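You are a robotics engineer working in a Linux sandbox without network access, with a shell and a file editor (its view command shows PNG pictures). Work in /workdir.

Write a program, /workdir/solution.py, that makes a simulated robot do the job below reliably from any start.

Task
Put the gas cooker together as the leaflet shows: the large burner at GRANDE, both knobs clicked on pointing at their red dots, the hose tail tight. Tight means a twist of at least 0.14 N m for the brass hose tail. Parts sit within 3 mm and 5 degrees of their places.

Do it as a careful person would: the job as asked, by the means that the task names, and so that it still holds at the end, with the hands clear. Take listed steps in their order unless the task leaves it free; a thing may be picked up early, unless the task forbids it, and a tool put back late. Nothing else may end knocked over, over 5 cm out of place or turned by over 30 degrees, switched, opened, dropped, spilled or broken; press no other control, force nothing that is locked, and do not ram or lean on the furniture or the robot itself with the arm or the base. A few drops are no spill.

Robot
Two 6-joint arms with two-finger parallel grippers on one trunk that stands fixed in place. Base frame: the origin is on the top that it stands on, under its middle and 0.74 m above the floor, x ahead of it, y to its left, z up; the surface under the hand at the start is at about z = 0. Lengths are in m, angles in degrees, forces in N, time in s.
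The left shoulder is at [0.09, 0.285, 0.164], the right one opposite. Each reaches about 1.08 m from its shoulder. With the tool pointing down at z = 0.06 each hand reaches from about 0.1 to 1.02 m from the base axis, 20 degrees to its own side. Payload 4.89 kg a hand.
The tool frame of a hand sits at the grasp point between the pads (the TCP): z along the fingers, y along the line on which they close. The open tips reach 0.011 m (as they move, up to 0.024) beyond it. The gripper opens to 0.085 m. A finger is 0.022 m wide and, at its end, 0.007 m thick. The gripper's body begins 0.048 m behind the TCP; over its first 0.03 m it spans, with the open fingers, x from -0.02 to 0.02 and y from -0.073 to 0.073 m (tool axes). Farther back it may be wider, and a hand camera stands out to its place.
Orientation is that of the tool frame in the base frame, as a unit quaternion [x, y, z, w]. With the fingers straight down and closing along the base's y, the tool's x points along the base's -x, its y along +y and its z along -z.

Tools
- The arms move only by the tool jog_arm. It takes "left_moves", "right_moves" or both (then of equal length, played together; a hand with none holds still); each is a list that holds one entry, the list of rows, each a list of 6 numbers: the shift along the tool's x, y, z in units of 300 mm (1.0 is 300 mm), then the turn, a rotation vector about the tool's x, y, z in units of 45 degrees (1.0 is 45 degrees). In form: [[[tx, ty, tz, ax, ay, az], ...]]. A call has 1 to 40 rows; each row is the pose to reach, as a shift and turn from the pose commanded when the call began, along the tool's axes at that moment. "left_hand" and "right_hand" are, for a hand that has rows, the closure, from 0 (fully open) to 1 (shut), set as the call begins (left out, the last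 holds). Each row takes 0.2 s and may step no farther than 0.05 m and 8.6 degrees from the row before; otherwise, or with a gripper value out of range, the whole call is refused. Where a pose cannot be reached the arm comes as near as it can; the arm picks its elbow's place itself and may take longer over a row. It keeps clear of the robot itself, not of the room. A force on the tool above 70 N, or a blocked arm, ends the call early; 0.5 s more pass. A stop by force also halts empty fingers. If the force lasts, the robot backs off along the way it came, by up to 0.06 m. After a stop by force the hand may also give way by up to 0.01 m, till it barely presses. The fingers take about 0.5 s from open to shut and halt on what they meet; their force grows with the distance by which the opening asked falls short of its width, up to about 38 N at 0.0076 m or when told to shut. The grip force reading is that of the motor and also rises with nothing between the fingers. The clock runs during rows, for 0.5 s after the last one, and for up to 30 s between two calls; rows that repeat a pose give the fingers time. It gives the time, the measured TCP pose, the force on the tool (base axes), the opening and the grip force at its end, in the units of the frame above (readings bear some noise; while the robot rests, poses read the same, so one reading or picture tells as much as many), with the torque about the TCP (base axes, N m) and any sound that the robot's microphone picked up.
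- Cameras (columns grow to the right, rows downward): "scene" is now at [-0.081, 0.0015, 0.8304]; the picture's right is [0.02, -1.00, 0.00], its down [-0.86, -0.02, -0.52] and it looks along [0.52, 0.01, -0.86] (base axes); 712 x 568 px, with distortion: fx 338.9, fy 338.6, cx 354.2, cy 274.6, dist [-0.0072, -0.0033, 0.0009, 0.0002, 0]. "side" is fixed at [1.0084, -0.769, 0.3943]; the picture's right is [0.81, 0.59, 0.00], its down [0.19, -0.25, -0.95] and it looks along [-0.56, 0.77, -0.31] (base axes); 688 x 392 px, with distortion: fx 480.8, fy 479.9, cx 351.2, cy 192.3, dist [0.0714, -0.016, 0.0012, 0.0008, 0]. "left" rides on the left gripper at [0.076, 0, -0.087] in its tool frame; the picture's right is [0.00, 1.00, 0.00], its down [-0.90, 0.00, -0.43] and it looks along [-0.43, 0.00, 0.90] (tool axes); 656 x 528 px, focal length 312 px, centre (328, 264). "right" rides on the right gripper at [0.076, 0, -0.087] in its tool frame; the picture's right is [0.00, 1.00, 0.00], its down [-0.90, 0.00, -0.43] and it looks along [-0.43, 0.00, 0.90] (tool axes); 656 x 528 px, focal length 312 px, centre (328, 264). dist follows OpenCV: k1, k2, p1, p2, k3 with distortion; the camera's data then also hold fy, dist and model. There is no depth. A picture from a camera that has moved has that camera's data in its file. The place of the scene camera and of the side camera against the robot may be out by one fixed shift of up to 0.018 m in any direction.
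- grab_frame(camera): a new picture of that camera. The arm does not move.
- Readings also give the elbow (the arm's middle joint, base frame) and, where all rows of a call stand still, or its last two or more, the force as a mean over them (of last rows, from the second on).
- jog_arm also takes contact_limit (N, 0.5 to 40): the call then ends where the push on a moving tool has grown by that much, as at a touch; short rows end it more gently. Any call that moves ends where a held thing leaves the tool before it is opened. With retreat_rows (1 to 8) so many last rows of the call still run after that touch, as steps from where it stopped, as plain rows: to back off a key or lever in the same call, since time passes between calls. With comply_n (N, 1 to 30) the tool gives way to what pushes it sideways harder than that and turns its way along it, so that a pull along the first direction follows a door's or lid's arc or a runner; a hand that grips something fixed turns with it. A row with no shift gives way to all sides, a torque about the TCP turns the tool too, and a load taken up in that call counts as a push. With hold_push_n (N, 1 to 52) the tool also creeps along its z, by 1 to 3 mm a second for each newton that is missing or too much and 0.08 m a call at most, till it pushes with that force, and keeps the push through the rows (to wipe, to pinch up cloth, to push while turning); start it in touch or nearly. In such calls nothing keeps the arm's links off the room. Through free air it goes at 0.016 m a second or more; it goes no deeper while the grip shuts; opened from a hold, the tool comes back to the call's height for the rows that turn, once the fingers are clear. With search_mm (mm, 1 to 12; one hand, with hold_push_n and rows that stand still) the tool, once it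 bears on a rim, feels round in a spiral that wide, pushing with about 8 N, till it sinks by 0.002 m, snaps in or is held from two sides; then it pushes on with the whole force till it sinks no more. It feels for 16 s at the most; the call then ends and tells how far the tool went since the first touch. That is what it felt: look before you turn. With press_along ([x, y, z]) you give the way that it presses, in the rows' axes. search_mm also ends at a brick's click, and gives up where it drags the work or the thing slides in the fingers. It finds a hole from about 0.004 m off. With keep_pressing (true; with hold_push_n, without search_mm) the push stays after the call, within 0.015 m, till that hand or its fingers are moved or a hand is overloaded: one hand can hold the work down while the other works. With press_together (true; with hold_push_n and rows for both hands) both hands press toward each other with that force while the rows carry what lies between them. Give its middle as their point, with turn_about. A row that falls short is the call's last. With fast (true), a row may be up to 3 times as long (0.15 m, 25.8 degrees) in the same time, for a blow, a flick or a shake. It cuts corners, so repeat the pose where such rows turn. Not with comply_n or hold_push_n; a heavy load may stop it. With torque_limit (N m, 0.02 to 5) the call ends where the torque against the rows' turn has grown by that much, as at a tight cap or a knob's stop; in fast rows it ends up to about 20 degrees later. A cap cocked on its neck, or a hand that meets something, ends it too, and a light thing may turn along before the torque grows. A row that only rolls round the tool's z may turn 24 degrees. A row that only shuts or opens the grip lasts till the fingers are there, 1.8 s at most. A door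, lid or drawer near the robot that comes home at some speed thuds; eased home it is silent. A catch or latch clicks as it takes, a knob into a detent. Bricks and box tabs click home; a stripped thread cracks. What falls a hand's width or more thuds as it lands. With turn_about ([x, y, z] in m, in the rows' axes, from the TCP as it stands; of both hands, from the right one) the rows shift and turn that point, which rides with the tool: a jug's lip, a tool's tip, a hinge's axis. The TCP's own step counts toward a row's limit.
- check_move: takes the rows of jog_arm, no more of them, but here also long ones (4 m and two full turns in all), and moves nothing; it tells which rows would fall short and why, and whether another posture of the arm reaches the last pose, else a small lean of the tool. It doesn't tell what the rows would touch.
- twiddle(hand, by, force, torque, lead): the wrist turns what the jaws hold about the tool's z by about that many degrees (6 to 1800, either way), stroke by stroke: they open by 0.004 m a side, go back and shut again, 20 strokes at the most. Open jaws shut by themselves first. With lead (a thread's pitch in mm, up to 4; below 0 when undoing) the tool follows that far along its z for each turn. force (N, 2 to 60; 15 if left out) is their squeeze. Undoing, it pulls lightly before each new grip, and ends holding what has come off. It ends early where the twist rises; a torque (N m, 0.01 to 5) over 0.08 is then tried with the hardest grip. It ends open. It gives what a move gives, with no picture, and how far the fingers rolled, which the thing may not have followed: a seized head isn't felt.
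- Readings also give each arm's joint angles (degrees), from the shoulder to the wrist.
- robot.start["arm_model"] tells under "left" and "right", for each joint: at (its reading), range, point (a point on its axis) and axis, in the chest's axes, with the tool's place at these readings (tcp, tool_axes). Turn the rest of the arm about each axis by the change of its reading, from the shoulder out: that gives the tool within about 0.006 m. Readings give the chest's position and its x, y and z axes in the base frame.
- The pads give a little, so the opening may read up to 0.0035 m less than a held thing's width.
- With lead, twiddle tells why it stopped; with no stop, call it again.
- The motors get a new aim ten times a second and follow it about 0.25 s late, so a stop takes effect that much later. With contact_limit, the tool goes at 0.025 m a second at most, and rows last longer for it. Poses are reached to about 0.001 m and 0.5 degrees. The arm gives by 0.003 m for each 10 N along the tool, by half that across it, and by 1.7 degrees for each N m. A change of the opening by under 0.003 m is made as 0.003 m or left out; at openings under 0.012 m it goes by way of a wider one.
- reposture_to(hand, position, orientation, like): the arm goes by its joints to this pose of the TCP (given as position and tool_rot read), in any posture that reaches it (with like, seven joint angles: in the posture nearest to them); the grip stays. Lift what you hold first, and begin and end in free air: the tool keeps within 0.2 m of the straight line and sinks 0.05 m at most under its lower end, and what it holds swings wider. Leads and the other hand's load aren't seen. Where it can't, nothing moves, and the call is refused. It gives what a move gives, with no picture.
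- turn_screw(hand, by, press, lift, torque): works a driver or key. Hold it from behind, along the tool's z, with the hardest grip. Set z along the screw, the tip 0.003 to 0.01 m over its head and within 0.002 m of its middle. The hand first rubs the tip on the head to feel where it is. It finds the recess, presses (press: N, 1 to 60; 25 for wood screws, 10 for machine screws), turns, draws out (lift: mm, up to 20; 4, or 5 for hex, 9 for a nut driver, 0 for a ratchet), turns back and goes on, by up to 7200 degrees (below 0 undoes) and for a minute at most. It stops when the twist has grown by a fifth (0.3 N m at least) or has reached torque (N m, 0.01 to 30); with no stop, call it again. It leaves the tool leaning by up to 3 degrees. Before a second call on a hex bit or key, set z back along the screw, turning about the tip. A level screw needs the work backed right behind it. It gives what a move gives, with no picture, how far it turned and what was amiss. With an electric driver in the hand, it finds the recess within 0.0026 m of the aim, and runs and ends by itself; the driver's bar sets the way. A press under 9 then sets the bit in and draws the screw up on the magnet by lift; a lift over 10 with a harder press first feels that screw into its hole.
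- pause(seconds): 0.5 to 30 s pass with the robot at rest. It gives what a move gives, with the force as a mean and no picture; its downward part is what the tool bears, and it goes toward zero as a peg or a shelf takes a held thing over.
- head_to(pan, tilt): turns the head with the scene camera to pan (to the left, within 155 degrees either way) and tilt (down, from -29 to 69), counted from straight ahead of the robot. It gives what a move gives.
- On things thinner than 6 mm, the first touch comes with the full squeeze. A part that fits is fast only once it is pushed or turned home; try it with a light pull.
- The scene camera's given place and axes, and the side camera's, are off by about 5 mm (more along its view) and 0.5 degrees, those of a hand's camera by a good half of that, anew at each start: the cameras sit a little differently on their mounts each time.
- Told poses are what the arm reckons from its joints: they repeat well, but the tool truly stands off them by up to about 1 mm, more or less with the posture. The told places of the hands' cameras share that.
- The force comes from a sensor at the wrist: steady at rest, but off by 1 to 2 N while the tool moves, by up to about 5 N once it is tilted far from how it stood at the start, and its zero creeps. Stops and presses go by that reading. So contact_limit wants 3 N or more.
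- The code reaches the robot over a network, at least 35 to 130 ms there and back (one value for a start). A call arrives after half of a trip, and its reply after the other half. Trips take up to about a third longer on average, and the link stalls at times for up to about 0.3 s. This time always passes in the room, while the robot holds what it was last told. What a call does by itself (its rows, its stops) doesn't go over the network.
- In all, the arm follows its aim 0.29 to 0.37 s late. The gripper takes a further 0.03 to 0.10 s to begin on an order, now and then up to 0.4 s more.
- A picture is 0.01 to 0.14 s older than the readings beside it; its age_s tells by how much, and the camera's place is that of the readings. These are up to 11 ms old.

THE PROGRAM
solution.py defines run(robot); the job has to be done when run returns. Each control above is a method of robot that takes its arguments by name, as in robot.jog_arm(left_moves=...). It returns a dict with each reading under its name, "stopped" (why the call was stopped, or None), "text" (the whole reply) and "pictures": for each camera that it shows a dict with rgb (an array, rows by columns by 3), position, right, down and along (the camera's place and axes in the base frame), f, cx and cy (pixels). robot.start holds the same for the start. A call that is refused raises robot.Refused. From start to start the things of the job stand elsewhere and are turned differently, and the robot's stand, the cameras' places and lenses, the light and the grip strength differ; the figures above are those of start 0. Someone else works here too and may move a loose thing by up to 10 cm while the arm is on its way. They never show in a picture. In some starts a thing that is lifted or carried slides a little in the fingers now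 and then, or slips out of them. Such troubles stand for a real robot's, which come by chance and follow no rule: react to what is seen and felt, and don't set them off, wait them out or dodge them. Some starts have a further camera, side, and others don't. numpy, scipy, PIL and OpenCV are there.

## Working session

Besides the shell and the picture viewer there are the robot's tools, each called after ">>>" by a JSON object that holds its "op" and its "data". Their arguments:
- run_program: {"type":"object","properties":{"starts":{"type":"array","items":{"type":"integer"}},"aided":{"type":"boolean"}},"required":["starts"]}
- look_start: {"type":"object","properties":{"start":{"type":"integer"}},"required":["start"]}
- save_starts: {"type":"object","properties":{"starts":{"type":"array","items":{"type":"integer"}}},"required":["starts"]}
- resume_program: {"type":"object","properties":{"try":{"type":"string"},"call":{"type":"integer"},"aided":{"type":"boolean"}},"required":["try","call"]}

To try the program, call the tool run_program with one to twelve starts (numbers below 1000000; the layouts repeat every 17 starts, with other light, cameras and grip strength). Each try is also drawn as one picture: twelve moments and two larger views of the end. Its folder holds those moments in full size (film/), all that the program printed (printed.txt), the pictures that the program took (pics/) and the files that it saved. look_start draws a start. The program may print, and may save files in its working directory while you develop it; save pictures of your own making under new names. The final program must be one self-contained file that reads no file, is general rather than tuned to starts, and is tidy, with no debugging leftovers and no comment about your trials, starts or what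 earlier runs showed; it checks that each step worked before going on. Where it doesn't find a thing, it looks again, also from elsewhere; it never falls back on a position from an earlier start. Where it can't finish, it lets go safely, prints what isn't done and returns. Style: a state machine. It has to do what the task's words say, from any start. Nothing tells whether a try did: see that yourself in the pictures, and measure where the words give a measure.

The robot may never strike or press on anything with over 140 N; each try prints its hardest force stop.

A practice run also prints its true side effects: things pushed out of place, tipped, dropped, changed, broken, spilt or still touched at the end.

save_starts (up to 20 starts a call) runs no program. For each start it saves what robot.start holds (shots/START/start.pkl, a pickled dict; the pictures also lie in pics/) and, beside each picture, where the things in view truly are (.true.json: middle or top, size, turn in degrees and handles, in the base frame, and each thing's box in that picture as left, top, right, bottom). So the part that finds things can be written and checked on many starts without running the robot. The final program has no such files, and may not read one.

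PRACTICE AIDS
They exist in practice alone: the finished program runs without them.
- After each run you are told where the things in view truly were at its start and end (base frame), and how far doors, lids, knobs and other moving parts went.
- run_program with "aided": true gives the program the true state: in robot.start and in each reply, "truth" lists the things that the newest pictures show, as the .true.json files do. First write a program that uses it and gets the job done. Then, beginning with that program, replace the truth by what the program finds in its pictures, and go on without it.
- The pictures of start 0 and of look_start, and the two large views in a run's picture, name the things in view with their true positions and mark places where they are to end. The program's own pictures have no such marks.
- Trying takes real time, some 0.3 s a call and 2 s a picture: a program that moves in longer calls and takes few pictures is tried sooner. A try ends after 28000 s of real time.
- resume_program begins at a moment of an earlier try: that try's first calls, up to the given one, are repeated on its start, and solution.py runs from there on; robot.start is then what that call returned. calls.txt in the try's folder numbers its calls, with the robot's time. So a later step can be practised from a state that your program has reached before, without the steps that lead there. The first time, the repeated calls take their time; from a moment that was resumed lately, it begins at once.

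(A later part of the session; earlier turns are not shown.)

```bash
cd /workdir && cat src/5_parts.py src/6_scene.py
```

```text
# ---------------------------------------------------------------- the parts and how they are taken

LEANS = (0, 8, -8, 15, -15, 22, -22, 30, -30)
ALL_ROUND = range(0, 360, 15)


@dataclass(eq=False)
class Grip:
    pose: np.ndarray  # of the tool, in the part's frame
    width: float
    opening: float
    cost: float
    typical: bool = False  # one of the few that stand for all in rough planning
    turning: bool = False  # only for laying the part down better


def grips(width, heights, azimuths=ALL_ROUND, offsets=((0, 0),), leans=LEANS):
    """Ways to take a part, the plainest first: the finger tips at a height, leaning about the closing line."""
    ways = []
    for height, azimuth, offset, lean, gap in itertools.product(heights, azimuths, offsets, leans, (16, 9)):
        pose = turn(z=azimuth) @ shift(*offset, height) @ DOWN @ turn(y=lean) @ shift(z=-tip_reach(width))
        cost = (lean / 10) ** 2 + 1.5 * abs(height - heights[0]) + 2 * (gap < 16)
        typical = (height, gap, azimuth % 45) == (heights[0], 16, 0) and abs(lean) in (0, 15)
        ways.append(Grip(pose, width, width + gap, cost, typical))
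    return sorted(ways, key=lambda way: way.cost)


def pinches(width, height, azimuths=ALL_ROUND, offsets=((0, 0),)):
    """Where a part can be pinched from whichever side: the width there, and a pose whose y is the closing line."""
    return [(width, turn(z=azimuth) @ shift(*offset, height) @ DOWN) for azimuth in azimuths for offset in offsets]


@dataclass(eq=False)
class Part(Thing):
    name: str = ""
    side: int = CHICO
    seat: np.ndarray = None  # its place, in the cooker's frame
    entry: float = 0.0  # how far above its place it can first touch
    grips: list = None
    pinches: list = None
    base: "Part" = None  # the part that it is set into, if that is not the cooker
    stage: np.ndarray = None  # a spot on the cooker where it is to be set down for the time being
    fitted: bool = False
    tumbled: bool = False  # it may lie in any attitude
    clue: np.ndarray = None  # where to look first, once it is lost
    attempts: int = 0
    failed_grips: list = field(default_factory=list)

    @property
    def target(self):
        return self.seat if self.stage is None else self.stage

    def lose(self, clue, tumbled=False):
        self.pose, self.clue, self.fitted, self.tumbled = None, clue, False, self.tumbled or tumbled


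def leaflet_steps():
    """The parts in the order of the leaflet, a list for each of its steps."""
    dishes, heads, rings, caps, supports, knobs = [], [], [], [], [], []
    for side, size in ((GRANDE, "large"), (CHICO, "small")):
        r = BURNER_RADIUS[side]

        def part(name, shape, place, height, *details):
            return Part(shape, None, name.format(size), side, shift(*place[side], height), *details)

        def both_sides(radius):
            return (0, radius), (0, -radius)

        dishes.append(part("the {} burner's drip dish", DISH, SOCKET, 66, 8, grips(4.3, (5.5, 7, 8.5), offsets=both_sides(49.9)),
                           pinches(4.3, 9, offsets=both_sides(49.9)) + pinches(32, 3, offsets=both_sides(35.8))))
        heads.append(part("the {} burner head", HEAD[side], SOCKET, 67, 7, grips(2 * r, (11, 14)), pinches(2 * r, 17.5)))
        rings.append(part("the {} flame ring", RING[side], SOCKET, 84, 6, grips(2 * r, (7, 9)), pinches(2 * r, 10), heads[-1]))
        caps.append(part("the {} burner cap", CAP[side], SOCKET, 93, 6, grips(2 * r + 2, (4.5, 6, 7.5, 9)),
                         pinches(2 * r + 2, 9), rings[-1]))
        supports.append(part("the {} burner's pan support", SUPPORT, SOCKET, 66, 41,
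                             grips(5, (44, 46.5), range(45, 360, 90), ((41, 0), (-41, 0))),
                             pinches(6.5, 3.5, [yaw for yaw in ALL_ROUND if yaw % 90 in (0, 15, 75)], both_sides(56.7))))
        knobs.append(part("the {} burner's knob", KNOB, SPINDLE, 68, 11.5, grips(12, (12.3,), (90, -90), leans=(0, 8, -8)),
                          pinches(32, 3.5) + pinches(12, 16, (90, -90))))
    tail = Part(TAIL, None, "the hose tail", CHICO, shift(*INLET, 68), 10, grips(22.8, (3.5, 6), leans=(0,)), pinches(22.8, 7))
    return [dishes, heads[::-1], rings, caps[::-1], supports, knobs, [tail]]


def attitudes(shape, fineness=1):
    """The upright attitudes to try for a shape whose turn is unknown."""
    spacing = 360 if not shape.period else np.degrees(6 / shape.size) / fineness
    return [turn(z=yaw) for yaw in np.arange(0, shape.period or 1, spacing)]



def tumbles(shape, tilts):
    """Attitudes of a shape between two tilts, each with its middle over the origin and its lowest point at z = 0."""
    spacing, poses = np.clip(np.degrees(11 / shape.size), 10, 15), []
    for tilt in np.arange(*tilts, spacing):
        for x, y, _ in dots(tilt, 0, int(360 * np.sin(np.radians(tilt)) / spacing) + 1):
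            for attitude in attitudes(shape, 0.35):
                pose = turn(x, y) @ attitude @ shift(*-shape.middle)
                poses.append(shift(z=-carried(pose, shape.hull)[:, 2].min()) @ pose)
    return poses

# ---------------------------------------------------------------- what stands where

FLAT = (10, 10, 0.01, 0.01, 0.01, 3)  # the slack of a thing that stands on the table
CLOSE = (4, 2.5, 1.5)  # the spans for fitting a thing whose pose is nearly known
STAGES = ((0, 70), (0, -25), (140, -75), (-140, -75))  # free spots on the cooker's plate
PAD_MARGIN, BODY_MARGIN, ARM_MARGIN = 4.0, 10.0, 25.0


def crowding(gaps, margin):
    """A cost for the least of some gaps: 0 from the margin on, 16 at a touch."""
    return 16 * max(0.0, 1 - gaps.min() / margin) ** 2


class Scene:
    """The things on the table, as far as they have been found."""

    def __init__(self):
        self.cooker, self.leaflet = Thing(COOKER), Thing(LEAFLET)
        self.trays = {side: Thing(TRAY) for side in (-1, 1)}
        self.parts = [part for parts in leaflet_steps() for part in parts]
        self.mistaken = []

    def known(self):
        things = [ROOM, self.cooker, self.leaflet, *self.trays.values(), *self.parts]
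        return [thing for thing in things if thing.pose is not None]

    def missing(self):
        return [part for part in self.parts if part.pose is None]

    def gaps(self, points, without=None, reach=15.0):
        """How far each point is from the nearest thing, where that is less than reach."""
        gaps = points[:, 2].copy()
        for thing in self.known():
            near = norm(points - thing.pose[:3, 3], axis=1) < thing.shape.size + reach
            if thing is not without and near.any():
                gaps[near] = np.minimum(gaps[near], thing.distance(points[near]))
        return gaps

    def places(self, middle, radius, spacing):
        """Where a loose part could stand near a point: on the table, in a tray or on the cooker."""
        places = grid((middle[0] - radius, middle[0] + radius), (middle[1] - radius, middle[1] + radius), [3], spacing)
        places = places[norm(places[:, :2] - middle[:2], axis=1) <= radius]
        on_plate = (np.abs(carried(inv(self.cooker.pose), places)[:, :2]) < (180, 110)).all(1)
        places[on_plate, 2] = PLATE_TOP + 1
        return places

    def seat_of(self, part):
        return self.cooker.pose @ part.target

    def misfit(self, part):
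        """How far a part is off its place: sideways, in height, in tilt and in turn."""
        off = inv(self.cooker.pose @ part.target) @ part.pose
        twist = wrapped(yaw_of(off), part.shape.period) if part.shape.period else 0.0
        return np.array([norm(off[:2, 3]), off[2, 3], tilt_of(off), twist])

    def free_stage(self, part):
        """The nearest spot on the cooker's plate with room for a part."""
        def awkwardness(stage):
            spot = self.cooker.pose @ stage
            rooms = [apart(spot, other.pose) - other.shape.size for other in self.parts
                     if other is not part and other.pose is not None]
            return max(0, 70 - min(rooms)) + abs(spot[1, 3]) / 30 + abs(spot[0, 3] - 480) / 30

        return min((shift(*spot, PLATE_TOP) for spot in STAGES), key=awkwardness)

    def free_spots(self, part):
        """Level spots with room for a part to be laid down and to topple, the nearest first."""
        radius = part.shape.size + 15
        room = self.places(np.zeros(2), radius, 6) + (0, 0, 5)
        spots = [spot for spot in self.places(np.array([460.0, 0.0]), 600, 20) if 330 < spot[0] < 630 - radius]
        free = []
        for spot in sorted(spots, key=lambda spot: norm(spot - part.middle)):
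            if all(norm(spot - other) > 90 for other in free):
                gaps = self.gaps(spot + room, part)
                free += [spot + (0, 0, 8 - gaps.min())] if 4 < gaps.min() and np.ptp(gaps) < 2 else []
        return free

    def in_the_way(self, slide):
        """The things that the leaflet would meet if it slid so far along y."""
        rim = carried(self.leaflet.pose, np.vstack([frame((-193, 0), (-210, 210), z, 8)[:, :3] for z in (2, 9)]))
        swept = np.vstack([rim + (0, y, 0) for y in np.linspace(0, slide, int(abs(slide) / 10) + 2)])
        return [thing for thing in self.known() if thing is not self.leaflet
                and thing.distance(swept).min() < min(thing.distance(rim).min() - 1, 22 if isinstance(thing, Part) else 4)]

    # -- finding things in pictures

    def find_cooker(self, view):
        if view.camera.white is None:
            plate = view.pixels(carried(inv(view.pose), grid((400, 600), (-200, 200), [PLATE_TOP], 8)))
            colours = sampled(view.image, plate[None])[0]
            view.camera.white = np.median(colours[colours[:, 2] >= np.percentile(colours[:, 2], 65)], axis=0)
        found = scan(COOKER, view, grid((320, 700), (-320, 320), [0], 8), attitudes(COOKER, 0.4), 8)
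        guesses = [Thing(COOKER, pose @ turn(z=flip)) for pose in found for flip in (0, 180)]
        score, best = best_fit(guesses, [view], FLAT, self.fitted(), (10, 6, 3))
        if score > 0.3:
            self.move_cooker(best.pose)
        return score > 0.3

    def fitted(self):
        return [part for part in self.parts if part.fitted]

    def move_cooker(self, pose):
        for part in self.fitted():
            part.pose = pose @ inv(self.cooker.pose) @ part.pose
        self.cooker.pose = pose

    def follow_cooker(self, views):
        """Brings the cooker's pose up to date from close pictures. Tells whether it is still about there."""
        others = [thing for thing in self.known() if thing is not self.cooker]
        if sum(len(view.edges_seen(self.cooker, others)) for view in views) < 1.5 * FEWEST_EDGES:
            return True
        score, cooker = best_fit([Thing(COOKER, self.cooker.pose)], views, (1.5, 1.5, 0.01, 0.01, 0.01, 0.2), others, CLOSE)
        if score > 0.25:
            self.move_cooker(cooker.pose)
        return score > 0.25

    def sits(self, part, views, limits=(2.2, 2.2, 3.5, 3.5)):
        """Measures a part at its place. Tells whether it is there, within the limits of each misfit."""
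        others = [thing for thing in self.known() if thing is not part]
        seat = self.seat_of(part)
        guesses = [Thing(part.shape, pose) for pose in (part.pose, seat @ turn(z=yaw_of(inv(seat) @ part.pose)))]
        score, best = best_fit(guesses, views, (1.5, 1.5, 1.5, 3, 3, 3 if part.shape.period else 0.01), others, CLOSE)
        if score > 0.25:
            part.pose = best.pose
        leeway = (2, 0, 0, 0) if part.shape in (KNOB, TAIL) else 0
        return score > 0.25 and (np.abs(self.misfit(part)) < np.add(limits, leeway)).all()

    def find_fixture(self, thing, view, places, turns):
        """Finds the leaflet or a tray; one that the picture doesn't show well is left as it was."""
        guesses = [Thing(thing.shape, pose) for pose in scan(thing.shape, view, places, turns, 6)]
        score, best = best_fit(guesses, [view], FLAT, [self.cooker], (8, 5, 3))
        if score > 0.4:
            thing.pose = best.pose
        return score > 0.4

    def find_leaflet(self, view):
        turns = [turn(z=yaw) for yaw in range(-36, 37, 3)]
        return self.find_fixture(self.leaflet, view, grid((160, 420), (-220, 220), [0], 6), turns)

    def find_tray(self, side, view):
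        places = grid((330, 640), sorted((120 * side, 600 * side)), [0], 6)
        self.find_fixture(self.trays[side], view, places, attitudes(TRAY, 0.6))

    def is_taken(self, thing, by_other_than=None):
        """Whether a sighting is really something else that is known to be there."""
        others = [(part.shape, part.middle) for part in self.parts if part.pose is not None and part is not by_other_than]
        others += [(shape, place) for shape, place in self.mistaken if shape is thing.shape]
        buried = self.cooker.distance(thing.middle[None])[0] < -1
        return buried or any(norm(thing.middle - place) < 0.6 * min(shape.size, thing.shape.size, 30) + 8
                             for shape, place in others)

    def sightings(self, shape, view, places, turns, spacing, count):
        """Likely poses of a shape in one picture, with their scores."""
        others = [thing for thing in self.known() if thing.shape is not shape]
        slack = (3, 3, 2, 3, 3, 8 if shape.period else 0.01)
        return [best_fit([Thing(shape, pose)], [view], slack, others, (3, 1.5))
                for pose in scan(shape, view, places, turns, spacing, count)]

    def find_missing(self, view, middle, radius):
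        places = self.places(middle, radius, 3)
        sightings = [sighting for shape in {part.shape for part in self.missing()}
                     for sighting in self.sightings(shape, view, places, attitudes(shape), 3, 4)]
        for score, thing in sorted(sightings, key=lambda sighting: -sighting[0]):
            takers = [part for part in self.missing() if part.shape is thing.shape]
            if takers and score > 0.5 and not self.is_taken(thing):
                takers[0].pose = thing.pose

    def sort_pairs(self):
        """Gives each burner the dish, support and knob that were laid out with its head."""
        large = [part.pose for part in self.parts if part.pose is not None and part.shape in (HEAD[GRANDE], RING[GRANDE])]
        for shape in {DISH, SUPPORT, KNOB} - {part.shape for part in self.missing()}:
            pair = sorted((part for part in self.parts if part.shape is shape), key=lambda part: part.side)
            poses = sorted((part.pose for part in pair), key=lambda pose: sum(apart(pose, other) for other in large))
            for part, pose in zip(pair, poses):
                part.pose = pose

    def sight(self, part, view):
        """Finds a part in a close picture: where it was, else round about. Tells whether it is there."""
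        x, y, z = part.pose[:3, 3]
        near = grid((x - 9, x + 9), (y - 9, y + 9), [z], 1), [shift(-x, -y, -z) @ part.pose], 1, 1
        wide = self.places(np.array([x, y]), 140, 2), attitudes(part.shape, 1.5), 2, 3
        for search in (near, wide):
            for score, thing in sorted(self.sightings(part.shape, view, *search), key=lambda sighting: -sighting[0]):
                if score > 0.4 and (search is near or not self.is_taken(thing, part)):
                    part.pose = thing.pose
                    return True
        return False

    def likeliest(self, part, guesses, views):
        """Fits guesses at a part's pose closely, and each of them upside down. Gives the best one's score and pose."""
        others = [thing for thing in self.known() if thing is not part]
        flip = shift(*part.shape.middle) @ turn(y=180) @ shift(*-part.shape.middle)
        fits = [polish(Thing(part.shape, guess.pose @ way), views, others) for guess in guesses for way in (np.eye(4), flip)]

        def weight(fit):
            sunk = min(self.gaps(carried(fit[1].pose, part.shape.hull), part).min() + 2, 0)
            return evidence(fit[1], views, others) / (1 + (sunk / 4) ** 2)

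        return max(fits, key=weight, default=(0.0, None))

    def find_tumbled(self, part, views, middle):
        """Finds a part near a point, in any attitude and maybe on top of others. Tells whether it is there."""
        shape, others = part.shape, self.known()
        places = self.places(middle, 170, np.clip(shape.size / 10, 3, 6))
        guesses = [Thing(shape, pose) for tilt in range(0, 180, 30) for pose in
                   scan(shape, views[0], np.r_[places, places + (0, 0, 16)], tumbles(shape, (tilt, tilt + 31)), 4, 4)]
        for guess in guesses:
            refine(guess, views, (5, 5, 5, 10, 10, 15 if shape.period else 0.01), others, (8, 5, 3, 1.5))
        guesses = sorted((guess for guess in guesses if not self.is_taken(guess)), key=lambda guess: -evidence(guess, views, others))
        score, best = self.likeliest(part, guesses[:3], views)
        found = score > 0.35 and evidence(best, views, others) > 0.8 * shape.size
        part.pose = best.pose if found else None
        return found

    def measure(self, part, views):
        """Fits a part, tilt and all, to close pictures from different sides. Gives the score."""
        others = [thing for thing in self.known() if thing is not part]
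        score, best = self.likeliest(part, [part], views) if part.tumbled else polish(part, views, others)
        part.pose = best.pose
        return score

    def review(self, view, but):
        """Forgets where loose parts lay that the picture should show and doesn't."""
        for part in self.parts:
            others = [thing for thing in self.known() if thing is not part]
            if (part is not but and not part.fitted and part.pose is not None and apart(part.pose, but.pose) < 170
                    and len(view.edges_seen(part, others)) > 0.3 * (~part.shape.rounded).sum()
                    and best_fit([Thing(part.shape, part.pose)], [view], (3, 3, 2, 3, 3, 5), others, (6, 3, 1.5))[0] < 0.15):
                part.lose(part.middle)
```

```bash
cd /workdir && cat src/7_motion.py
```

```text
# ---------------------------------------------------------------- moving among the things

CAMERA_IN_TOOL = np.array([76.0, 0.0, -87.0])
APPROACH_HEIGHT = 45.0
CRUISE_HEIGHTS = (110, 140, 170, 210, 260, 320, 400, 500)
BULGES = [np.zeros(6)] + [size * joint for size in (12, -12, 25, -25) for joint in np.eye(6)[:5]]
LEAFLET_OPENING = 34.0
GRIP_LIMIT = 50.0  # the highest cost at which a grip is still tried
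UPPER_BALLS = len(LINK_BALLS[0]) + len(LINK_BALLS[1])
JOINT_WEIGHTS = np.array([1.0, 1.0, 1.0, 2.0, 2.0, 1.0])


def above(tool, height):
    """A pose of the tool drawn upward by a height, along its pads."""
    up = np.array([0, 0, 1]) - tool[2, 1] * tool[:3, 1]
    return shift(*(height * up / max(norm(up), 0.1))) @ tool


def toppling(part, tilt):
    """The cost of letting a part go at a tilt, from which it has to fall upright."""
    return 12 * (max(tilt, 0) / (35 if part.shape is TAIL else 70)) ** 3


class Pilot:
    """Plans and makes the moves of one hand at a time, while the other one rests."""

    def __init__(self, link, scene):
        self.scene = scene
        self.hands = {name: Hand(link, name) for name in ("right", "left")}
        self.hand = self.hands["right"]
        self.load = None  # the part in the fingers
        self.hold = None  # its pose in the tool's frame

    def other(self, hand):
        return self.hands["left" if hand.name == "right" else "right"]

    def use(self, hand):
        """Sends the other hand to rest and goes on with this one."""
        self.hand = self.other(hand)
        if apart(self.hand.tool, self.hand.rest) > 20:
            self.travel(self.hand.rest, FULL_OPENING)
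        self.hand = hand

    def risk(self, tool, opening, without=None, spare=5.0):
        """The cost of a pose of the tool for coming near to things; endless where it can't be reached."""
        posture = self.hand.posture(tool, spare)
        if posture is None:
            return np.inf
        pads, rest = (carried(tool, skin) for skin in gripper_skin(round(opening)))
        arm, other = self.hand.body(posture), self.other(self.hand)
        other_arm = other_body(other, tuple(other.tool.ravel().round(1)))
        between = norm(arm[:, None, :3] - other_arm[:, :3], axis=2) - arm[:, 3:] - other_arm[:, 3]
        gaps = self.scene.gaps(np.r_[pads, rest], without)
        return (crowding(gaps[:len(pads)], PAD_MARGIN) + crowding(gaps[len(pads):], BODY_MARGIN)
                + crowding(self.scene.gaps(arm[:, :3], without, reach=80) - arm[:, 3], BODY_MARGIN)
                + crowding(between, ARM_MARGIN))

    def effort(self, tool):
        """How far the joints are from a pose of the tool, in degrees."""
        here, there = self.hand.posture(self.hand.tool, spare=-5), self.hand.posture(tool)
        return np.inf if there is None else norm((there - here) * JOINT_WEIGHTS)

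    def raised(self, pose, height):
        """The pose lifted to a height, and drawn in toward the shoulder as far as the arm's reach requires."""
        if height <= pose[2, 3]:
            return pose
        inward = (self.hand.shoulder - pose[:3, 3])[:2]
        poses = (shift(*(share * inward), height - pose[2, 3]) @ pose for share in np.arange(0, 0.3, 0.02))
        return next((high for high in poses if self.hand.posture(high, spare=0) is not None), pose)

    def route(self, start, goal, height, bulge):
        """The poses of the three legs of a way: straight up to a height, across by the joints, straight down."""
        top, over = self.raised(start, height), self.raised(goal, height)
        first, last = self.hand.posture(top, spare=-5), self.hand.posture(over, spare=0)
        if first is None or last is None:
            raise Trouble("a pose is out of reach")
        share = np.linspace(0, 1, int((norm(last - first) + 3 * norm(bulge)) / 0.6) + 2)[1:, None]
        across = first + share * (last - first) + np.sin(np.pi * share) * bulge
        return line(start, top), [self.hand.tool_at(posture) for posture in across], line(over, goal)

    def passing_risk(self, tool, opening):
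        """The cost of passing through a pose of the tool, with what it holds."""
        risk = self.risk(tool, opening, self.load, spare=-5)
        if self.load:
            load = carried(tool @ self.hold, self.load.shape.hull)
            risk += crowding(self.scene.gaps(load, self.load), BODY_MARGIN + 4)
        return risk + crowding(self.scene.gaps(carried(tool, np.array([[0, 0, 20.0]])), self.load), 15) / 2

    def find_way(self, start, goal, opening):
        """The legs of a free way from pose to pose, as low and as little bowed as will do; None if there is none."""
        at_ends = max(min(self.passing_risk(start, opening), 1000), min(self.passing_risk(goal, opening), 30))

        def risk(way, bound):
            up, across, down = self.route(start, goal, *way)
            worst = 0
            for pose in across[::-3] + up[3::3] + down[:-3:3]:
                if worst < bound:
                    worst = max(worst, self.passing_risk(pose, opening) - at_ends / 2)
            return worst

        heights = [0] + [height for height in CRUISE_HEIGHTS if height > min(start[2, 3], goal[2, 3])]
        ways = [(height / 200 + norm(bulge) / 8, (height, bulge)) for height in heights for bulge in BULGES]
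        cost, way = cheapest(ways, risk, at_ends / 2 + 16)
        return way and self.route(start, goal, *way)

    def travel(self, goal, opening=None):
        """Goes to a pose by a free way, if need be by way of the pose of rest."""
        hand, widest = self.hand, max(self.hand.opening, opening or 0)
        for stops in ([hand.tool, goal], [hand.tool, hand.rest, goal]):
            ways = [self.find_way(start, end, widest) for start, end in itertools.pairwise(stops)]
            if all(ways):
                for up, across, down in ways:
                    hand.follow(up)
                    hand.follow(across, opening)
                    hand.follow(down, stride=20)
                hand.settle(goal, tolerance=2.5)
                return
        raise Trouble("there is no free way to a pose")

    def look_at(self, point, distance, slant=0.0, yaws=range(0, 360, 30)):
        """Takes a picture of a point from a distance, as nearly at a slant to the vertical as the things allow."""
        options = []
        for yaw, tilt in itertools.product(yaws, (-14, -2, 11, 24, 37)):
            attitude = turn(z=yaw) @ DOWN @ turn(y=tilt)
            sight = carried(turn(y=-11), np.array([0, 0, distance]))
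            tool = shift(*(point - carried(attitude, CAMERA_IN_TOOL + sight))) @ attitude
            hidden = 10 * (self.scene.gaps(np.linspace(carried(tool, CAMERA_IN_TOOL), point, 30)[:22]).min() < 5)
            options.append((((11 - tilt - slant) / 12) ** 2 + self.effort(tool) / 100 + hidden, tool))
        _, tool = cheapest(options, lambda tool, _: self.risk(shift(z=-12) @ tool, FULL_OPENING, self.load), 40)
        if tool is None:
            raise Trouble("there is no pose to look from")
        self.travel(tool, None if self.load else FULL_OPENING)
        return self.hand.look()

    def choose_setting(self, part, hold, opening):
        """The cost and the pose of the tool for setting a part, held so, into its place."""
        seat = self.scene.seat_of(part)
        goals = [seat @ turn(z=yaw) @ inv(hold) for yaw in range(0, 360, part.shape.period or 30)]

        def risk(goal, _):
            return (self.risk(goal, opening, part) + self.risk(shift(z=part.entry + APPROACH_HEIGHT) @ goal, opening, part)
                    + 3 * (self.hand.posture(goal, spare=100 if part.shape is TAIL else 15) is None))

        return cheapest([(self.effort(goal) / 150, goal) for goal in goals], risk)

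    def taking_risk(self, part, grip, haste, bound):
        """The cost of coming down on a part with a grip and closing on it."""
        tool = part.pose @ grip.pose
        cost = self.effort(tool) * haste + sum(12 for failed in part.failed_grips if norm(step_between(failed, tool)) < 25)
        for lift, opening, without in ((0, grip.opening, None), (0, grip.width, part),
                                       (APPROACH_HEIGHT / 3, grip.opening, None), (APPROACH_HEIGHT, grip.opening, None)):
            if cost < bound:
                cost += self.risk(above(tool, lift), opening, without) * (1 if lift == 0 else 0.5)
        return cost

    def choose_grip(self, part, haste):
        """The grip that keeps best clear of things, both where the part lies and where it goes; None if there is none."""
        def risk(grip, bound):
            cost = self.taking_risk(part, grip, haste, bound)
            return cost + (self.choose_setting(part, inv(grip.pose), grip.width + 9)[0] if cost < bound else 0)

        _, grip = cheapest([(grip.cost, grip) for grip in part.grips], risk, GRIP_LIMIT)
        return grip or self.choose_turning_grip(part, haste)

    def choose_turning_grip(self, part, haste):
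        """A grip for a part that can't be taken as it is set: one with which it can be laid down better."""
        spots, releases, options = self.scene.free_spots(part), {}, []
        for (width, pinch), lean, aside, depth, gap in itertools.product(
                part.pinches, range(-180, 180, 15), (0, 5, -5, 9, -9), (7, 3), (16, 9)):
            grip = Grip(pinch @ turn(y=lean) @ shift(aside, 0, depth - tip_reach(width)), width, width + gap, 0, turning=True)
            slant = tilt_of(part.pose @ grip.pose @ DOWN)
            if slant < 78:
                cost = (slant / 30) ** 2 + abs(aside) / 3 + (depth < 7) + 2 * (gap < 16)
                options.append((cost + toppling(part, abs(lean) - 75), (grip, lean)))

        def risk(option, bound):
            grip, lean = option
            cost = self.taking_risk(part, grip, haste, bound)
            if cost < bound and (grip.width, lean) not in releases:
                releases[grip.width, lean] = self.choose_release(part, inv(grip.pose), grip.opening, spots)[0]
            return cost + (releases[grip.width, lean] - toppling(part, abs(lean) - 75) if cost < bound else 0)

        _, option = cheapest(options, risk, GRIP_LIMIT + 30)
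        return option and option[0]

    def choose_release(self, part, hold, opening, spots):
        """The cost and the pose of the tool for letting a part go on a free spot, as nearly upright as can be."""
        options = []
        for lean, yaw in itertools.product(range(-90, 91, 10), range(0, 360, 30)):
            attitude = turn(z=yaw) @ DOWN @ turn(y=lean)
            x, y, _ = carried(attitude @ hold, part.shape.middle)
            lowest = carried(attitude @ hold, part.shape.hull)[:, 2].min()
            cost = toppling(part, tilt_of(attitude @ hold)) + (lean / 60) ** 2
            options += [(cost + fall / 4 + rank / 4, shift(*(spot - (x, y, lowest - fall))) @ attitude)
                        for (rank, spot), fall in itertools.product(enumerate(spots[:8]), (0, 6, 14))]
        return cheapest(options, lambda tool, _: self.effort(tool) / 100 + self.risk(tool, opening, part, spare=12), 40)

    def choose_leaflet_grip(self, slide):
        """The hand, and the pose of its tool, for taking the leaflet by its upper edge and sliding it along y."""
        def risk(option, _):
            self.hand, tool = option
            poses = tool @ shift(z=-APPROACH_HEIGHT), tool, shift(y=slide) @ tool, shift(y=slide) @ tool @ shift(z=-APPROACH_HEIGHT)
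            return sum(self.risk(pose, LEAFLET_OPENING, leaflet) for pose in poses)

        leaflet, working = self.scene.leaflet, self.hand
        options = []
        for hand, along, slant, half_turn in itertools.product(self.hands.values(), range(0, 191, 10), (0, 15, -15, 30), (0, 180)):
            edge = leaflet.pose @ BOARD @ shift(BOARD_LENGTH - 12, along * hand.side, 1.5)
            tool = edge @ turn(z=slant * hand.side) @ turn(y=-90) @ turn(z=90 + half_turn) @ shift(z=-12)
            options.append((along / 100 + abs(slant) / 10, (hand, tool)))
        _, option = cheapest(options, risk, 30)
        self.hand = working
        if option is None:
            raise Trouble("there is no way to take the leaflet")
        return option


class Reach:
    """How an arm's upper links could stand when it holds a part at some pose."""

    def __init__(self, hand, part, pose):
        self.costs, bodies = [], []
        for grip in part.grips:
            posture = hand.posture(pose @ grip.pose) if grip.typical else None
            if posture is not None and hand.posture(shift(z=90) @ pose @ grip.pose) is not None:
                self.costs.append(grip.cost)
                bodies.append(hand.body(posture)[:UPPER_BALLS])
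        self.balls = np.reshape(bodies, (-1, UPPER_BALLS, 4))

    def hindrance(self, leaflet):
        """A cost for how much the leaflet would be in the arm's way."""
        gaps = leaflet.distance(self.balls[..., :3]) - self.balls[..., 3]
        return min((cost + crowding(gap, BODY_MARGIN) for cost, gap in zip(self.costs, gaps)), default=1000)


class Errand:
    """The fetching of one part: which hand can do it with the leaflet at a given pose."""

    def __init__(self, pilot, part):
        seat = pilot.scene.cooker.pose @ part.seat
        self.reaches = {hand: (Reach(hand, part, levelled(part.pose)), Reach(hand, part, seat)) for hand in pilot.hands.values()}
        self.middle = (part.pose[1, 3] + seat[1, 3]) / 2

    def best_way(self, leaflet):
        """The cost, the hand that takes the part, and whether it must pass it to the other one."""
        costs = {hand: [reach.hindrance(leaflet) for reach in reaches] for hand, reaches in self.reaches.items()}
        ways = []
        for taker, setter in itertools.product(costs, repeat=2):
            crossing = max(0, -taker.side * self.middle / 45)
            ways.append((costs[taker][0] + costs[setter][1] + crossing + 8 * (taker is not setter), taker, taker is not setter))
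        return min(ways, key=lambda way: way[0])


@functools.lru_cache(maxsize=4)
def other_body(hand, tool):
    posture = hand.posture(hand.tool, spare=-5)
    return np.r_[hand.body(posture), [[*hand.tool[:3, 3], 60]]]


def cheapest(options, further_cost, limit=np.inf):
    """The (cost, option) with the least cost under a limit, once further_cost(option, bound) is added to each."""
    best = limit, None
    for cost, option in sorted(options, key=lambda entry: entry[0]):
        if cost >= best[0] - 0.3:
            break
        total = cost + further_cost(option, best[0] - cost)
        if total < best[0]:
            best = total, option
    return best
```

```bash
cd /workdir && cat src/8_task.py
```

```text
# ---------------------------------------------------------------- the job

MAX_ATTEMPTS, MAX_SLIDES = 7, 8
LOOSE_LIMITS = (2.8, 3.0, 4.8, 4.8)  # of each misfit, beyond which a fitted part is set in anew
TAIL_PITCH = 1.25
TAIL_TORQUES = (0.25, 0.25, 0.25, 0.21, 0.18)  # N m; the lower ones are for a grip that slips
SEARCH_POINTS = ((500, 340), (310, 340), (480, 60), (480, 560), (230, 480), (640, 250))
SEEK_POINTS = [np.array([x, y, 0.0]) for x in (310, 530) for y in (-480, -240, 0, 240, 480)]


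class State(enum.Enum):
    SURVEY = enum.auto()
    NEXT = enum.auto()
    SLIDE = enum.auto()
    SEEK = enum.auto()
    FIND = enum.auto()
    APPROACH = enum.auto()
    TAKE = enum.auto()
    TURN = enum.auto()
    CARRY = enum.auto()
    SET = enum.auto()
    CLICK = enum.auto()
    SCREW = enum.auto()
    RELEASE = enum.auto()
    CHECK = enum.auto()
    INSPECT = enum.auto()
    RECOVER = enum.auto()
    LEAVE = enum.auto()
    END = enum.auto()


class Assembly:
    """The state machine. Each state is the method of its name, which gives the next state."""

    def __init__(self, robot):
        self.link, self.scene = Link(robot), Scene()
        self.pilot = Pilot(self.link, self.scene)
        self.part = self.grip = self.origin = None
        self.views, self.inspected, self.given_up = [], False, False
        self.leaflet_home = None  # its y at the start
        self.slide_by, self.slides, self.troubles = 0.0, 0, 0

    @property
    def hand(self):
        return self.pilot.hand

    def run(self):
        state = State.SURVEY
        while state is not State.END:
            try:
                state = getattr(self, state.name.lower())()
            except Trouble as trouble:
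                print(f"{state.name.lower()}{', ' + self.part.name if self.part else ''}: {trouble}")
                self.troubles += 1
                if isinstance(trouble, Dropped):
                    self.lose_load()
                state = State.RECOVER

    # -- finding out where things are

    def survey(self):
        for hand in self.pilot.hands.values():
            self.pilot.use(hand)
            view = self.overlook()
            self.calibrate()
            self.scene.find_leaflet(view)
        self.search()
        self.scene.sort_pairs()
        self.leaflet_home = self.scene.leaflet.pose[1, 3]
        return State.NEXT

    def overlook(self):
        """Finds the cooker and the leaflet from high above."""
        for x, y in ((450, 30), (520, 60), (410, 90)):
            view = self.pilot.look_at(np.array([x, y * self.hand.side, PLATE_TOP]), 450, yaws=[0])
            if self.scene.find_cooker(view) and self.scene.find_leaflet(view):
                return view
        raise Trouble("the cooker or the leaflet is not to be seen")

    def calibrate(self):
        """Learns how the hand's camera sits on its mount, from close pictures of the cooker."""
        cooker, side = self.scene.cooker, self.hand.side
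        near = side * np.sign(cooker.pose[1, 0] or 1)
        aims = [((70 * near, 20), 200, 12, -90), ((45 * near, -50), 170, 24, 0), ((0, 0), 300, -12, 45),
                ((70 * near, 30), 170, 24, 90), ((40 * near, 0), 210, 0, 160)]
        views = [self.pilot.look_at(carried(cooker.pose, np.array([*aim, PLATE_TOP])), distance, slant,
                                    [side * (yaw + more) for more in (0, -20, 20)])
                 for aim, distance, slant, yaw in aims]
        fitted = Thing(COOKER, cooker.pose)
        refine(fitted, views, (5, 5, 0.01, 0.01, 0.01, 1), self.scene.fitted(), (14, 10, 6, 4, 2.5, 1.5, 1.5),
               mount_slack=(3, 3, 3, 0.4, 0.4, 0.4))
        if match(fitted, views) < 0.4:
            self.hand.camera.mount = np.eye(4)
            raise Trouble("the pictures of the cooker don't agree")
        self.scene.move_cooker(fitted.pose)

    def search(self):
        """Looks over the table, a stretch at a time, till no part is missing."""
        for number, (x, y) in enumerate(SEARCH_POINTS):
            for hand in (self.hand, self.pilot.other(self.hand)):
                if self.scene.missing():
                    self.pilot.use(hand)
                    point = np.array([x, y * hand.side, 0.0])
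                    view = self.pilot.look_at(point, 400, yaws=[0, 30, -30, 60, -60])
                    if number == 0:
                        self.scene.find_tray(hand.side, view)
                    self.scene.find_missing(view, point, 300)

    def seek(self):
        """Looks from three sides for a part that may have tumbled, first where it was last, then farther off."""
        part, pilot = self.part, self.pilot
        clue = np.array([480.0, 0, 0]) if part.clue is None else part.clue
        part.tumbled = True
        self.scene.mistaken.clear()
        for point in [clue, *sorted(SEEK_POINTS, key=lambda point: norm(point - clue))]:
            if point[1] * self.hand.side < -200:
                pilot.use(pilot.other(self.hand))
            aim = np.array([*point[:2], 30])
            views = [pilot.look_at(aim, 320, slant, range(yaw - 40, yaw + 41, 20)) for yaw, slant in ((0, 0), (80, 25), (-80, 25))]
            if self.scene.find_tumbled(part, views, point):
                return State.NEXT
        part.attempts += MAX_ATTEMPTS // 2
        raise Trouble("it is not to be seen")

    # -- one part after the other

    def next(self):
        """Chooses what comes next: the leaflet's next part, or whatever has to make room for it."""
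        scene = self.scene
        waiting = [part for part in scene.parts if not (part.fitted or self.given_up)]
        self.part = (scene.missing() + waiting)[0] if waiting else None
        if waiting and not self.part.tumbled:
            self.search()
        if waiting and scene.missing():
            self.part = scene.missing()[0]
            return State.SEEK
        if not (waiting or self.inspected or self.given_up):
            return State.INSPECT
        errands = [Errand(self.pilot, part) for part in waiting]
        self.slide_by = self.choose_slide(errands) if self.slides < MAX_SLIDES else 0
        obstacles = [thing for thing in scene.in_the_way(self.slide_by) if thing in waiting]
        if abs(self.slide_by) > 8 and not obstacles:
            return State.SLIDE
        if not waiting:
            return State.LEAVE
        self.part = (obstacles or waiting)[0]
        _, hand, passes_on = errands[waiting.index(self.part)].best_way(scene.leaflet)
        self.part.stage = scene.free_stage(self.part) if obstacles or passes_on else None
        self.pilot.use(hand)
        return State.FIND

    def choose_slide(self, errands):
        """How far to slide the leaflet along y: out of the arms' way, and in the end back to where it stood."""
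        scene = self.scene
        if not errands:
            back = self.leaflet_home - scene.leaflet.pose[1, 3]
            return back if abs(back) > 22 else 0
        if errands[0].best_way(scene.leaflet)[0] < 5:
            return 0

        def cost(slide):
            leaflet = Thing(LEAFLET, shift(y=slide) @ scene.leaflet.pose)
            obstacles = sum(6 if isinstance(thing, Part) else 1000 for thing in scene.in_the_way(slide))
            costs = [errand.best_way(leaflet)[0] for errand in errands]
            return costs[0] + sum(costs) + obstacles + abs(slide) / 40 + 4 * (slide != 0)

        return min(range(-200, 201, 10), key=cost)

    def slide(self):
        """Takes the leaflet by its upper edge and slides it along the table."""
        self.slides += 1
        leaflet = self.scene.leaflet
        hand, grip = self.pilot.choose_leaflet_grip(self.slide_by)
        self.pilot.use(hand)
        self.pilot.travel(grip @ shift(z=-APPROACH_HEIGHT), LEAFLET_OPENING)
        hand.settle(grip @ shift(z=-APPROACH_HEIGHT))
        try:
            if hand.straight(grip, stride=4.5, contact_limit=4):
                raise Trouble("the fingers met the leaflet")
            hand.grip(0)
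            start = hand.tool
            hand.straight(shift(y=self.slide_by) @ start, stride=5, contact_limit=15)
            leaflet.pose = hand.tool @ inv(start) @ leaflet.pose
        finally:
            hand.grip(LEAFLET_OPENING)
            hand.straight(hand.tool @ shift(z=-APPROACH_HEIGHT), stride=15)
        self.overlook()
        return State.NEXT

    def find(self):
        """Takes a close look at the part from above."""
        part = self.part
        view = self.pilot.look_at(part.middle, 150 + part.shape.size)
        if not self.scene.sight(part, view):
            self.scene.mistaken.append((part.shape, part.middle))
            part.lose(part.middle)
            raise Trouble("it is not where it was seen")
        self.views = [view]
        self.scene.review(view, part)
        return State.NEXT if self.scene.missing() else State.APPROACH

    def approach(self):
        """Goes to just above the part and looks once more, to see how it lies and that it has not been moved."""
        part = self.part
        self.grip = self.pilot.choose_grip(part, haste=0.005)
        for _ in range(4):
            if self.grip is None:
                break
            self.pilot.travel(above(part.pose @ self.grip.pose, APPROACH_HEIGHT), self.grip.opening)
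            view, expected = self.hand.look(), part.pose
            if not self.scene.sight(part, view) or apart(expected, part.pose) > 8:
                raise Trouble("it has been moved")
            self.views.append(view)
            if self.scene.measure(part, self.views) < 0.35:
                raise Trouble("the pictures of it don't agree")
            self.grip = self.pilot.choose_grip(part, haste=0.1)
            if self.grip and norm(step_between(self.hand.tool, part.pose @ self.grip.pose)[3:]) < 10:
                return State.TAKE
        raise Trouble("there is no way to take it")

    def take(self):
        part, grip, hand = self.part, self.grip, self.hand
        goal = part.pose @ grip.pose
        part.failed_grips.append(goal)
        hand.settle(above(goal, APPROACH_HEIGHT - 5), grip.opening)
        if hand.straight(goal, stride=4.5, contact_limit=5) and apart(hand.tool, goal) > 1.5:
            raise Trouble("the fingers met something")
        hand.grip(0)
        if not self.holding():
            hand.grip(grip.opening)
            raise Trouble("the fingers did not close on it")
        x, _, z = step_between(hand.tool, goal)[:3]
        self.pilot.load, self.pilot.hold, self.origin = part, shift(x, 0, z) @ inv(grip.pose), hand.tool
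        self.lift()
        part.failed_grips.pop()
        return State.TURN if grip.turning else State.CARRY

    def holding(self):
        return max(self.grip.width - 3.5, 2) < self.hand.opening < self.grip.width + 2.5

    def lift(self):
        """Lifts the part a little, or lets go of it if it is held fast."""
        if self.hand.straight(shift(z=20) @ self.hand.tool, stride=5, contact_limit=15):
            self.let_go()
            raise Trouble("it is held fast")

    def let_go(self):
        self.part.pose, self.pilot.load = self.hand.tool @ self.pilot.hold, None
        self.hand.grip(self.grip.width + 10)

    def turn(self):
        """Turns a part as far upright as the arm can, and lets it go on a free spot."""
        part, pilot, hand = self.part, self.pilot, self.hand
        part.attempts += 1
        _, goal = pilot.choose_release(part, pilot.hold, self.grip.opening, self.scene.free_spots(part))
        if goal is None:
            raise Trouble("there is no spot to lay it down")
        pilot.travel(shift(z=25) @ goal)
        hand.straight(goal, stride=4, contact_limit=4)
        self.let_go()
        part.lose(part.middle, tumbled=True)
        hand.straight(shift(z=20) @ hand.tool @ shift(z=-50), stride=8)
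        return State.NEXT if part.attempts <= MAX_ATTEMPTS else State.RECOVER

    def carry(self):
        """Brings the part over its place, a little to one side so that the camera sees both."""
        part, pilot = self.part, self.pilot
        _, goal = pilot.choose_setting(part, pilot.hold, self.grip.width + 9)
        if goal is None:
            raise Trouble("its place can't be reached")
        aside = 0 if part.shape in (DISH, SUPPORT) else -22
        pilot.travel(shift(aside * goal[0, 0], aside * goal[1, 0], part.entry + 26) @ goal)
        return State.SET

    def set(self):
        """Sees how the part lies in the fingers and where its place is, and lowers it till it bears."""
        part, pilot, hand, scene = self.part, self.pilot, self.hand, self.scene
        self.link.sounds.clear()
        if not self.holding():
            raise Dropped("it has left the fingers")
        view = hand.look()
        self.see_hold(view)
        if not scene.follow_cooker([view]):
            self.count_attempt("the cooker is not where it was seen")
            self.overlook()
            return State.CARRY
        if part.base and part.stage is None and not scene.sits(part.base, [view], LOOSE_LIMITS) and not self.confirm(part.base):
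            print(f"{part.base.name} has come out of its place")
            part.base.fitted, part.stage = False, scene.free_stage(part)
        if apart(view.tool, hand.tool) > 1:
            return State.CARRY
        seat = scene.seat_of(part)
        twist = yaw_of(inv(seat) @ part.pose)
        goal = seat @ turn(z=twist - (wrapped(twist, part.shape.period) if part.shape.period else 0)) @ inv(pilot.hold)
        hand.settle(shift(z=part.entry + 4) @ goal, stride=12)
        hand.straight(shift(z=-2.5) @ goal, stride=2.5, contact_limit=5)
        fastening = {KNOB: State.CLICK, TAIL: State.SCREW}.get(part.shape) if part.stage is None else None
        allowed = {State.CLICK: 4.0, State.SCREW: 7.2}.get(fastening, 2.5)
        if self.height_left() > allowed:
            hand.press(8, search_mm=3)
        if self.height_left() > allowed:
            hand.straight(shift(z=part.entry + 15) @ hand.tool, stride=8)
            self.count_attempt("it does not go into its place")
            return State.CARRY
        return fastening or State.RELEASE

    def count_attempt(self, what):
        """Notes that a step has to be made again; every third time the part is laid down for a fresh start."""
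        self.part.attempts += 1
        if self.part.attempts % 3 == 0:
            raise Trouble(what)
        print(f"{self.part.name}: {what}")

    def see_hold(self, view):
        """Measures the part's pose in the fingers, where it may have slid or swung."""
        part, pilot, tool = self.part, self.pilot, self.hand.tool
        pads = tool @ shift(z=tip_reach(self.hand.opening) - 4)
        expected = tool @ pilot.hold
        score, best = best_fit([Thing(part.shape, expected)], [view], (0.2, 0.1, 0.2, 0.1, 0.5, 0.1), (), (2.5, 1.5), pads)
        slips = [Thing(part.shape, pads @ shift(z=z) @ turn(y=swing) @ inv(pads) @ expected)
                 for z, swing in itertools.product((0, 3, 6, 9), (0, -7, 7, -14, 14))]
        slip_score, slipped = best_fit(slips, [view], (0.25, 0.2, 3, 0.5, 4, 0.5), (), (5, 3, 1.5), pads)
        if slip_score > 1.25 * score + 0.03:
            score, best = slip_score, slipped
        if score < 0.12:
            raise Trouble("it is not seen in the fingers")
        part.pose, pilot.hold = best.pose, inv(tool) @ best.pose

    def height_left(self):
        self.part.pose = self.hand.tool @ self.pilot.hold
        return self.scene.misfit(self.part)[1]

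    def click(self):
        """Pushes a knob down its spindle, harder and harder, till it snaps home."""
        for force in (20, 32, 42, 52):
            self.hand.press(force)
            if any("snap" in sound or "click" in sound for sound in self.link.sounds):
                return State.RELEASE
        raise Trouble("it did not click")

    def screw(self):
        """Screws the hose tail on till it is tight."""
        for torque in TAIL_TORQUES:
            reply = self.link.call("twiddle", hand=self.hand.name, by=1800, lead=TAIL_PITCH, torque=torque)
            if "rose to the torque asked for" in reply["text"]:
                return State.RELEASE
            if "nothing" in reply["text"]:
                raise Dropped("it has come off the thread")
        raise Trouble("it does not get tight")

    def release(self):
        self.let_go()
        self.hand.straight(shift(z=APPROACH_HEIGHT) @ self.hand.tool, stride=12)
        return State.CHECK

    def check(self):
        """Sees that the part sits in its place."""
        part, scene = self.part, self.scene
        self.hand.grip(FULL_OPENING)
        views = [self.hand.look()]
        if not ((scene.follow_cooker(views) and scene.sits(part, views)) or self.confirm(part)):
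            raise Trouble("it does not sit in its place")
        part.fitted, part.stage, self.inspected = part.stage is None, None, False
        return State.NEXT

    def confirm(self, part):
        """Finds the cooker anew and looks at a part's place from two sides. Tells whether it sits there."""
        self.overlook()
        seat, side = self.scene.seat_of(part), self.hand.side
        views = [self.pilot.look_at(seat[:3, 3], 170 + part.shape.size, 12, [side * (yaw + more) for more in (0, -25, 25)])
                 for yaw in (-40, 70)]
        self.scene.follow_cooker(views)
        return self.scene.sits(part, views, LOOSE_LIMITS)

    def inspect(self):
        """Looks over the finished cooker, for parts that have been shifted since they were set."""
        scene = self.scene
        views = [self.pilot.look_at(carried(scene.cooker.pose, np.array([x, y, PLATE_TOP])), 260, 6)
                 for x, y in ((95, 50), (0, -50), (-90, 20))]
        scene.follow_cooker(views)
        covered = [part.base for part in scene.parts]
        for part in scene.parts:
            if part not in covered and not (scene.sits(part, views, LOOSE_LIMITS) or self.confirm(part)):
                print(f"{part.name} has come out of its place")
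                part.fitted, part.attempts = False, part.attempts + 2
        self.inspected = True
        return State.NEXT

    # -- when something goes wrong, and at the end

    def lose_load(self):
        """Notes that the part has fallen, somewhere on the last stretch of its way."""
        if self.pilot.load:
            here = (self.hand.tool @ self.pilot.hold)[:3, 3]
            back = (self.origin @ self.pilot.hold)[:3, 3] - here
            self.part.lose(here + back * min(0.5, 70 / (norm(back) + 1)), tumbled=True)
        self.pilot.load = None

    def put_back(self):
        """Sets the held part down where it was taken from."""
        if self.hand.opening > self.grip.width + 2.5:
            return self.let_go()
        self.lift()
        self.pilot.travel(shift(z=30) @ self.origin)
        self.hand.straight(shift(z=-1) @ self.origin, stride=4, contact_limit=4)
        self.let_go()

    def recover(self):
        """Gets the hand empty and clear after a trouble, and gives up if there have been too many."""
        if self.part:
            self.part.attempts += 1
            self.given_up |= self.part.attempts > MAX_ATTEMPTS or self.troubles > 30
        if self.troubles > (3 if self.leaflet_home is None else 40):
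            return State.LEAVE
        if self.pilot.load:
            self.put_back()
        if self.hand.tool[2, 3] < 160:
            self.hand.straight(above(self.hand.tool, APPROACH_HEIGHT), stride=10)
        return State.SURVEY if self.leaflet_home is None else State.NEXT

    def leave(self):
        """Lets go, takes the hands away and tells what is not done."""
        for action in (self.put_back if self.pilot.load else None, lambda: self.pilot.use(self.pilot.other(self.hand))):
            try:
                if action:
                    action()
            except Trouble as trouble:
                print(f"while leaving: {trouble}")
        undone = [part.name for part in self.scene.parts if not part.fitted]
        print("Not done: " + ", ".join(undone) if undone else "The cooker is put together.")
        return State.END


def run(robot):
    Assembly(robot).run()
```

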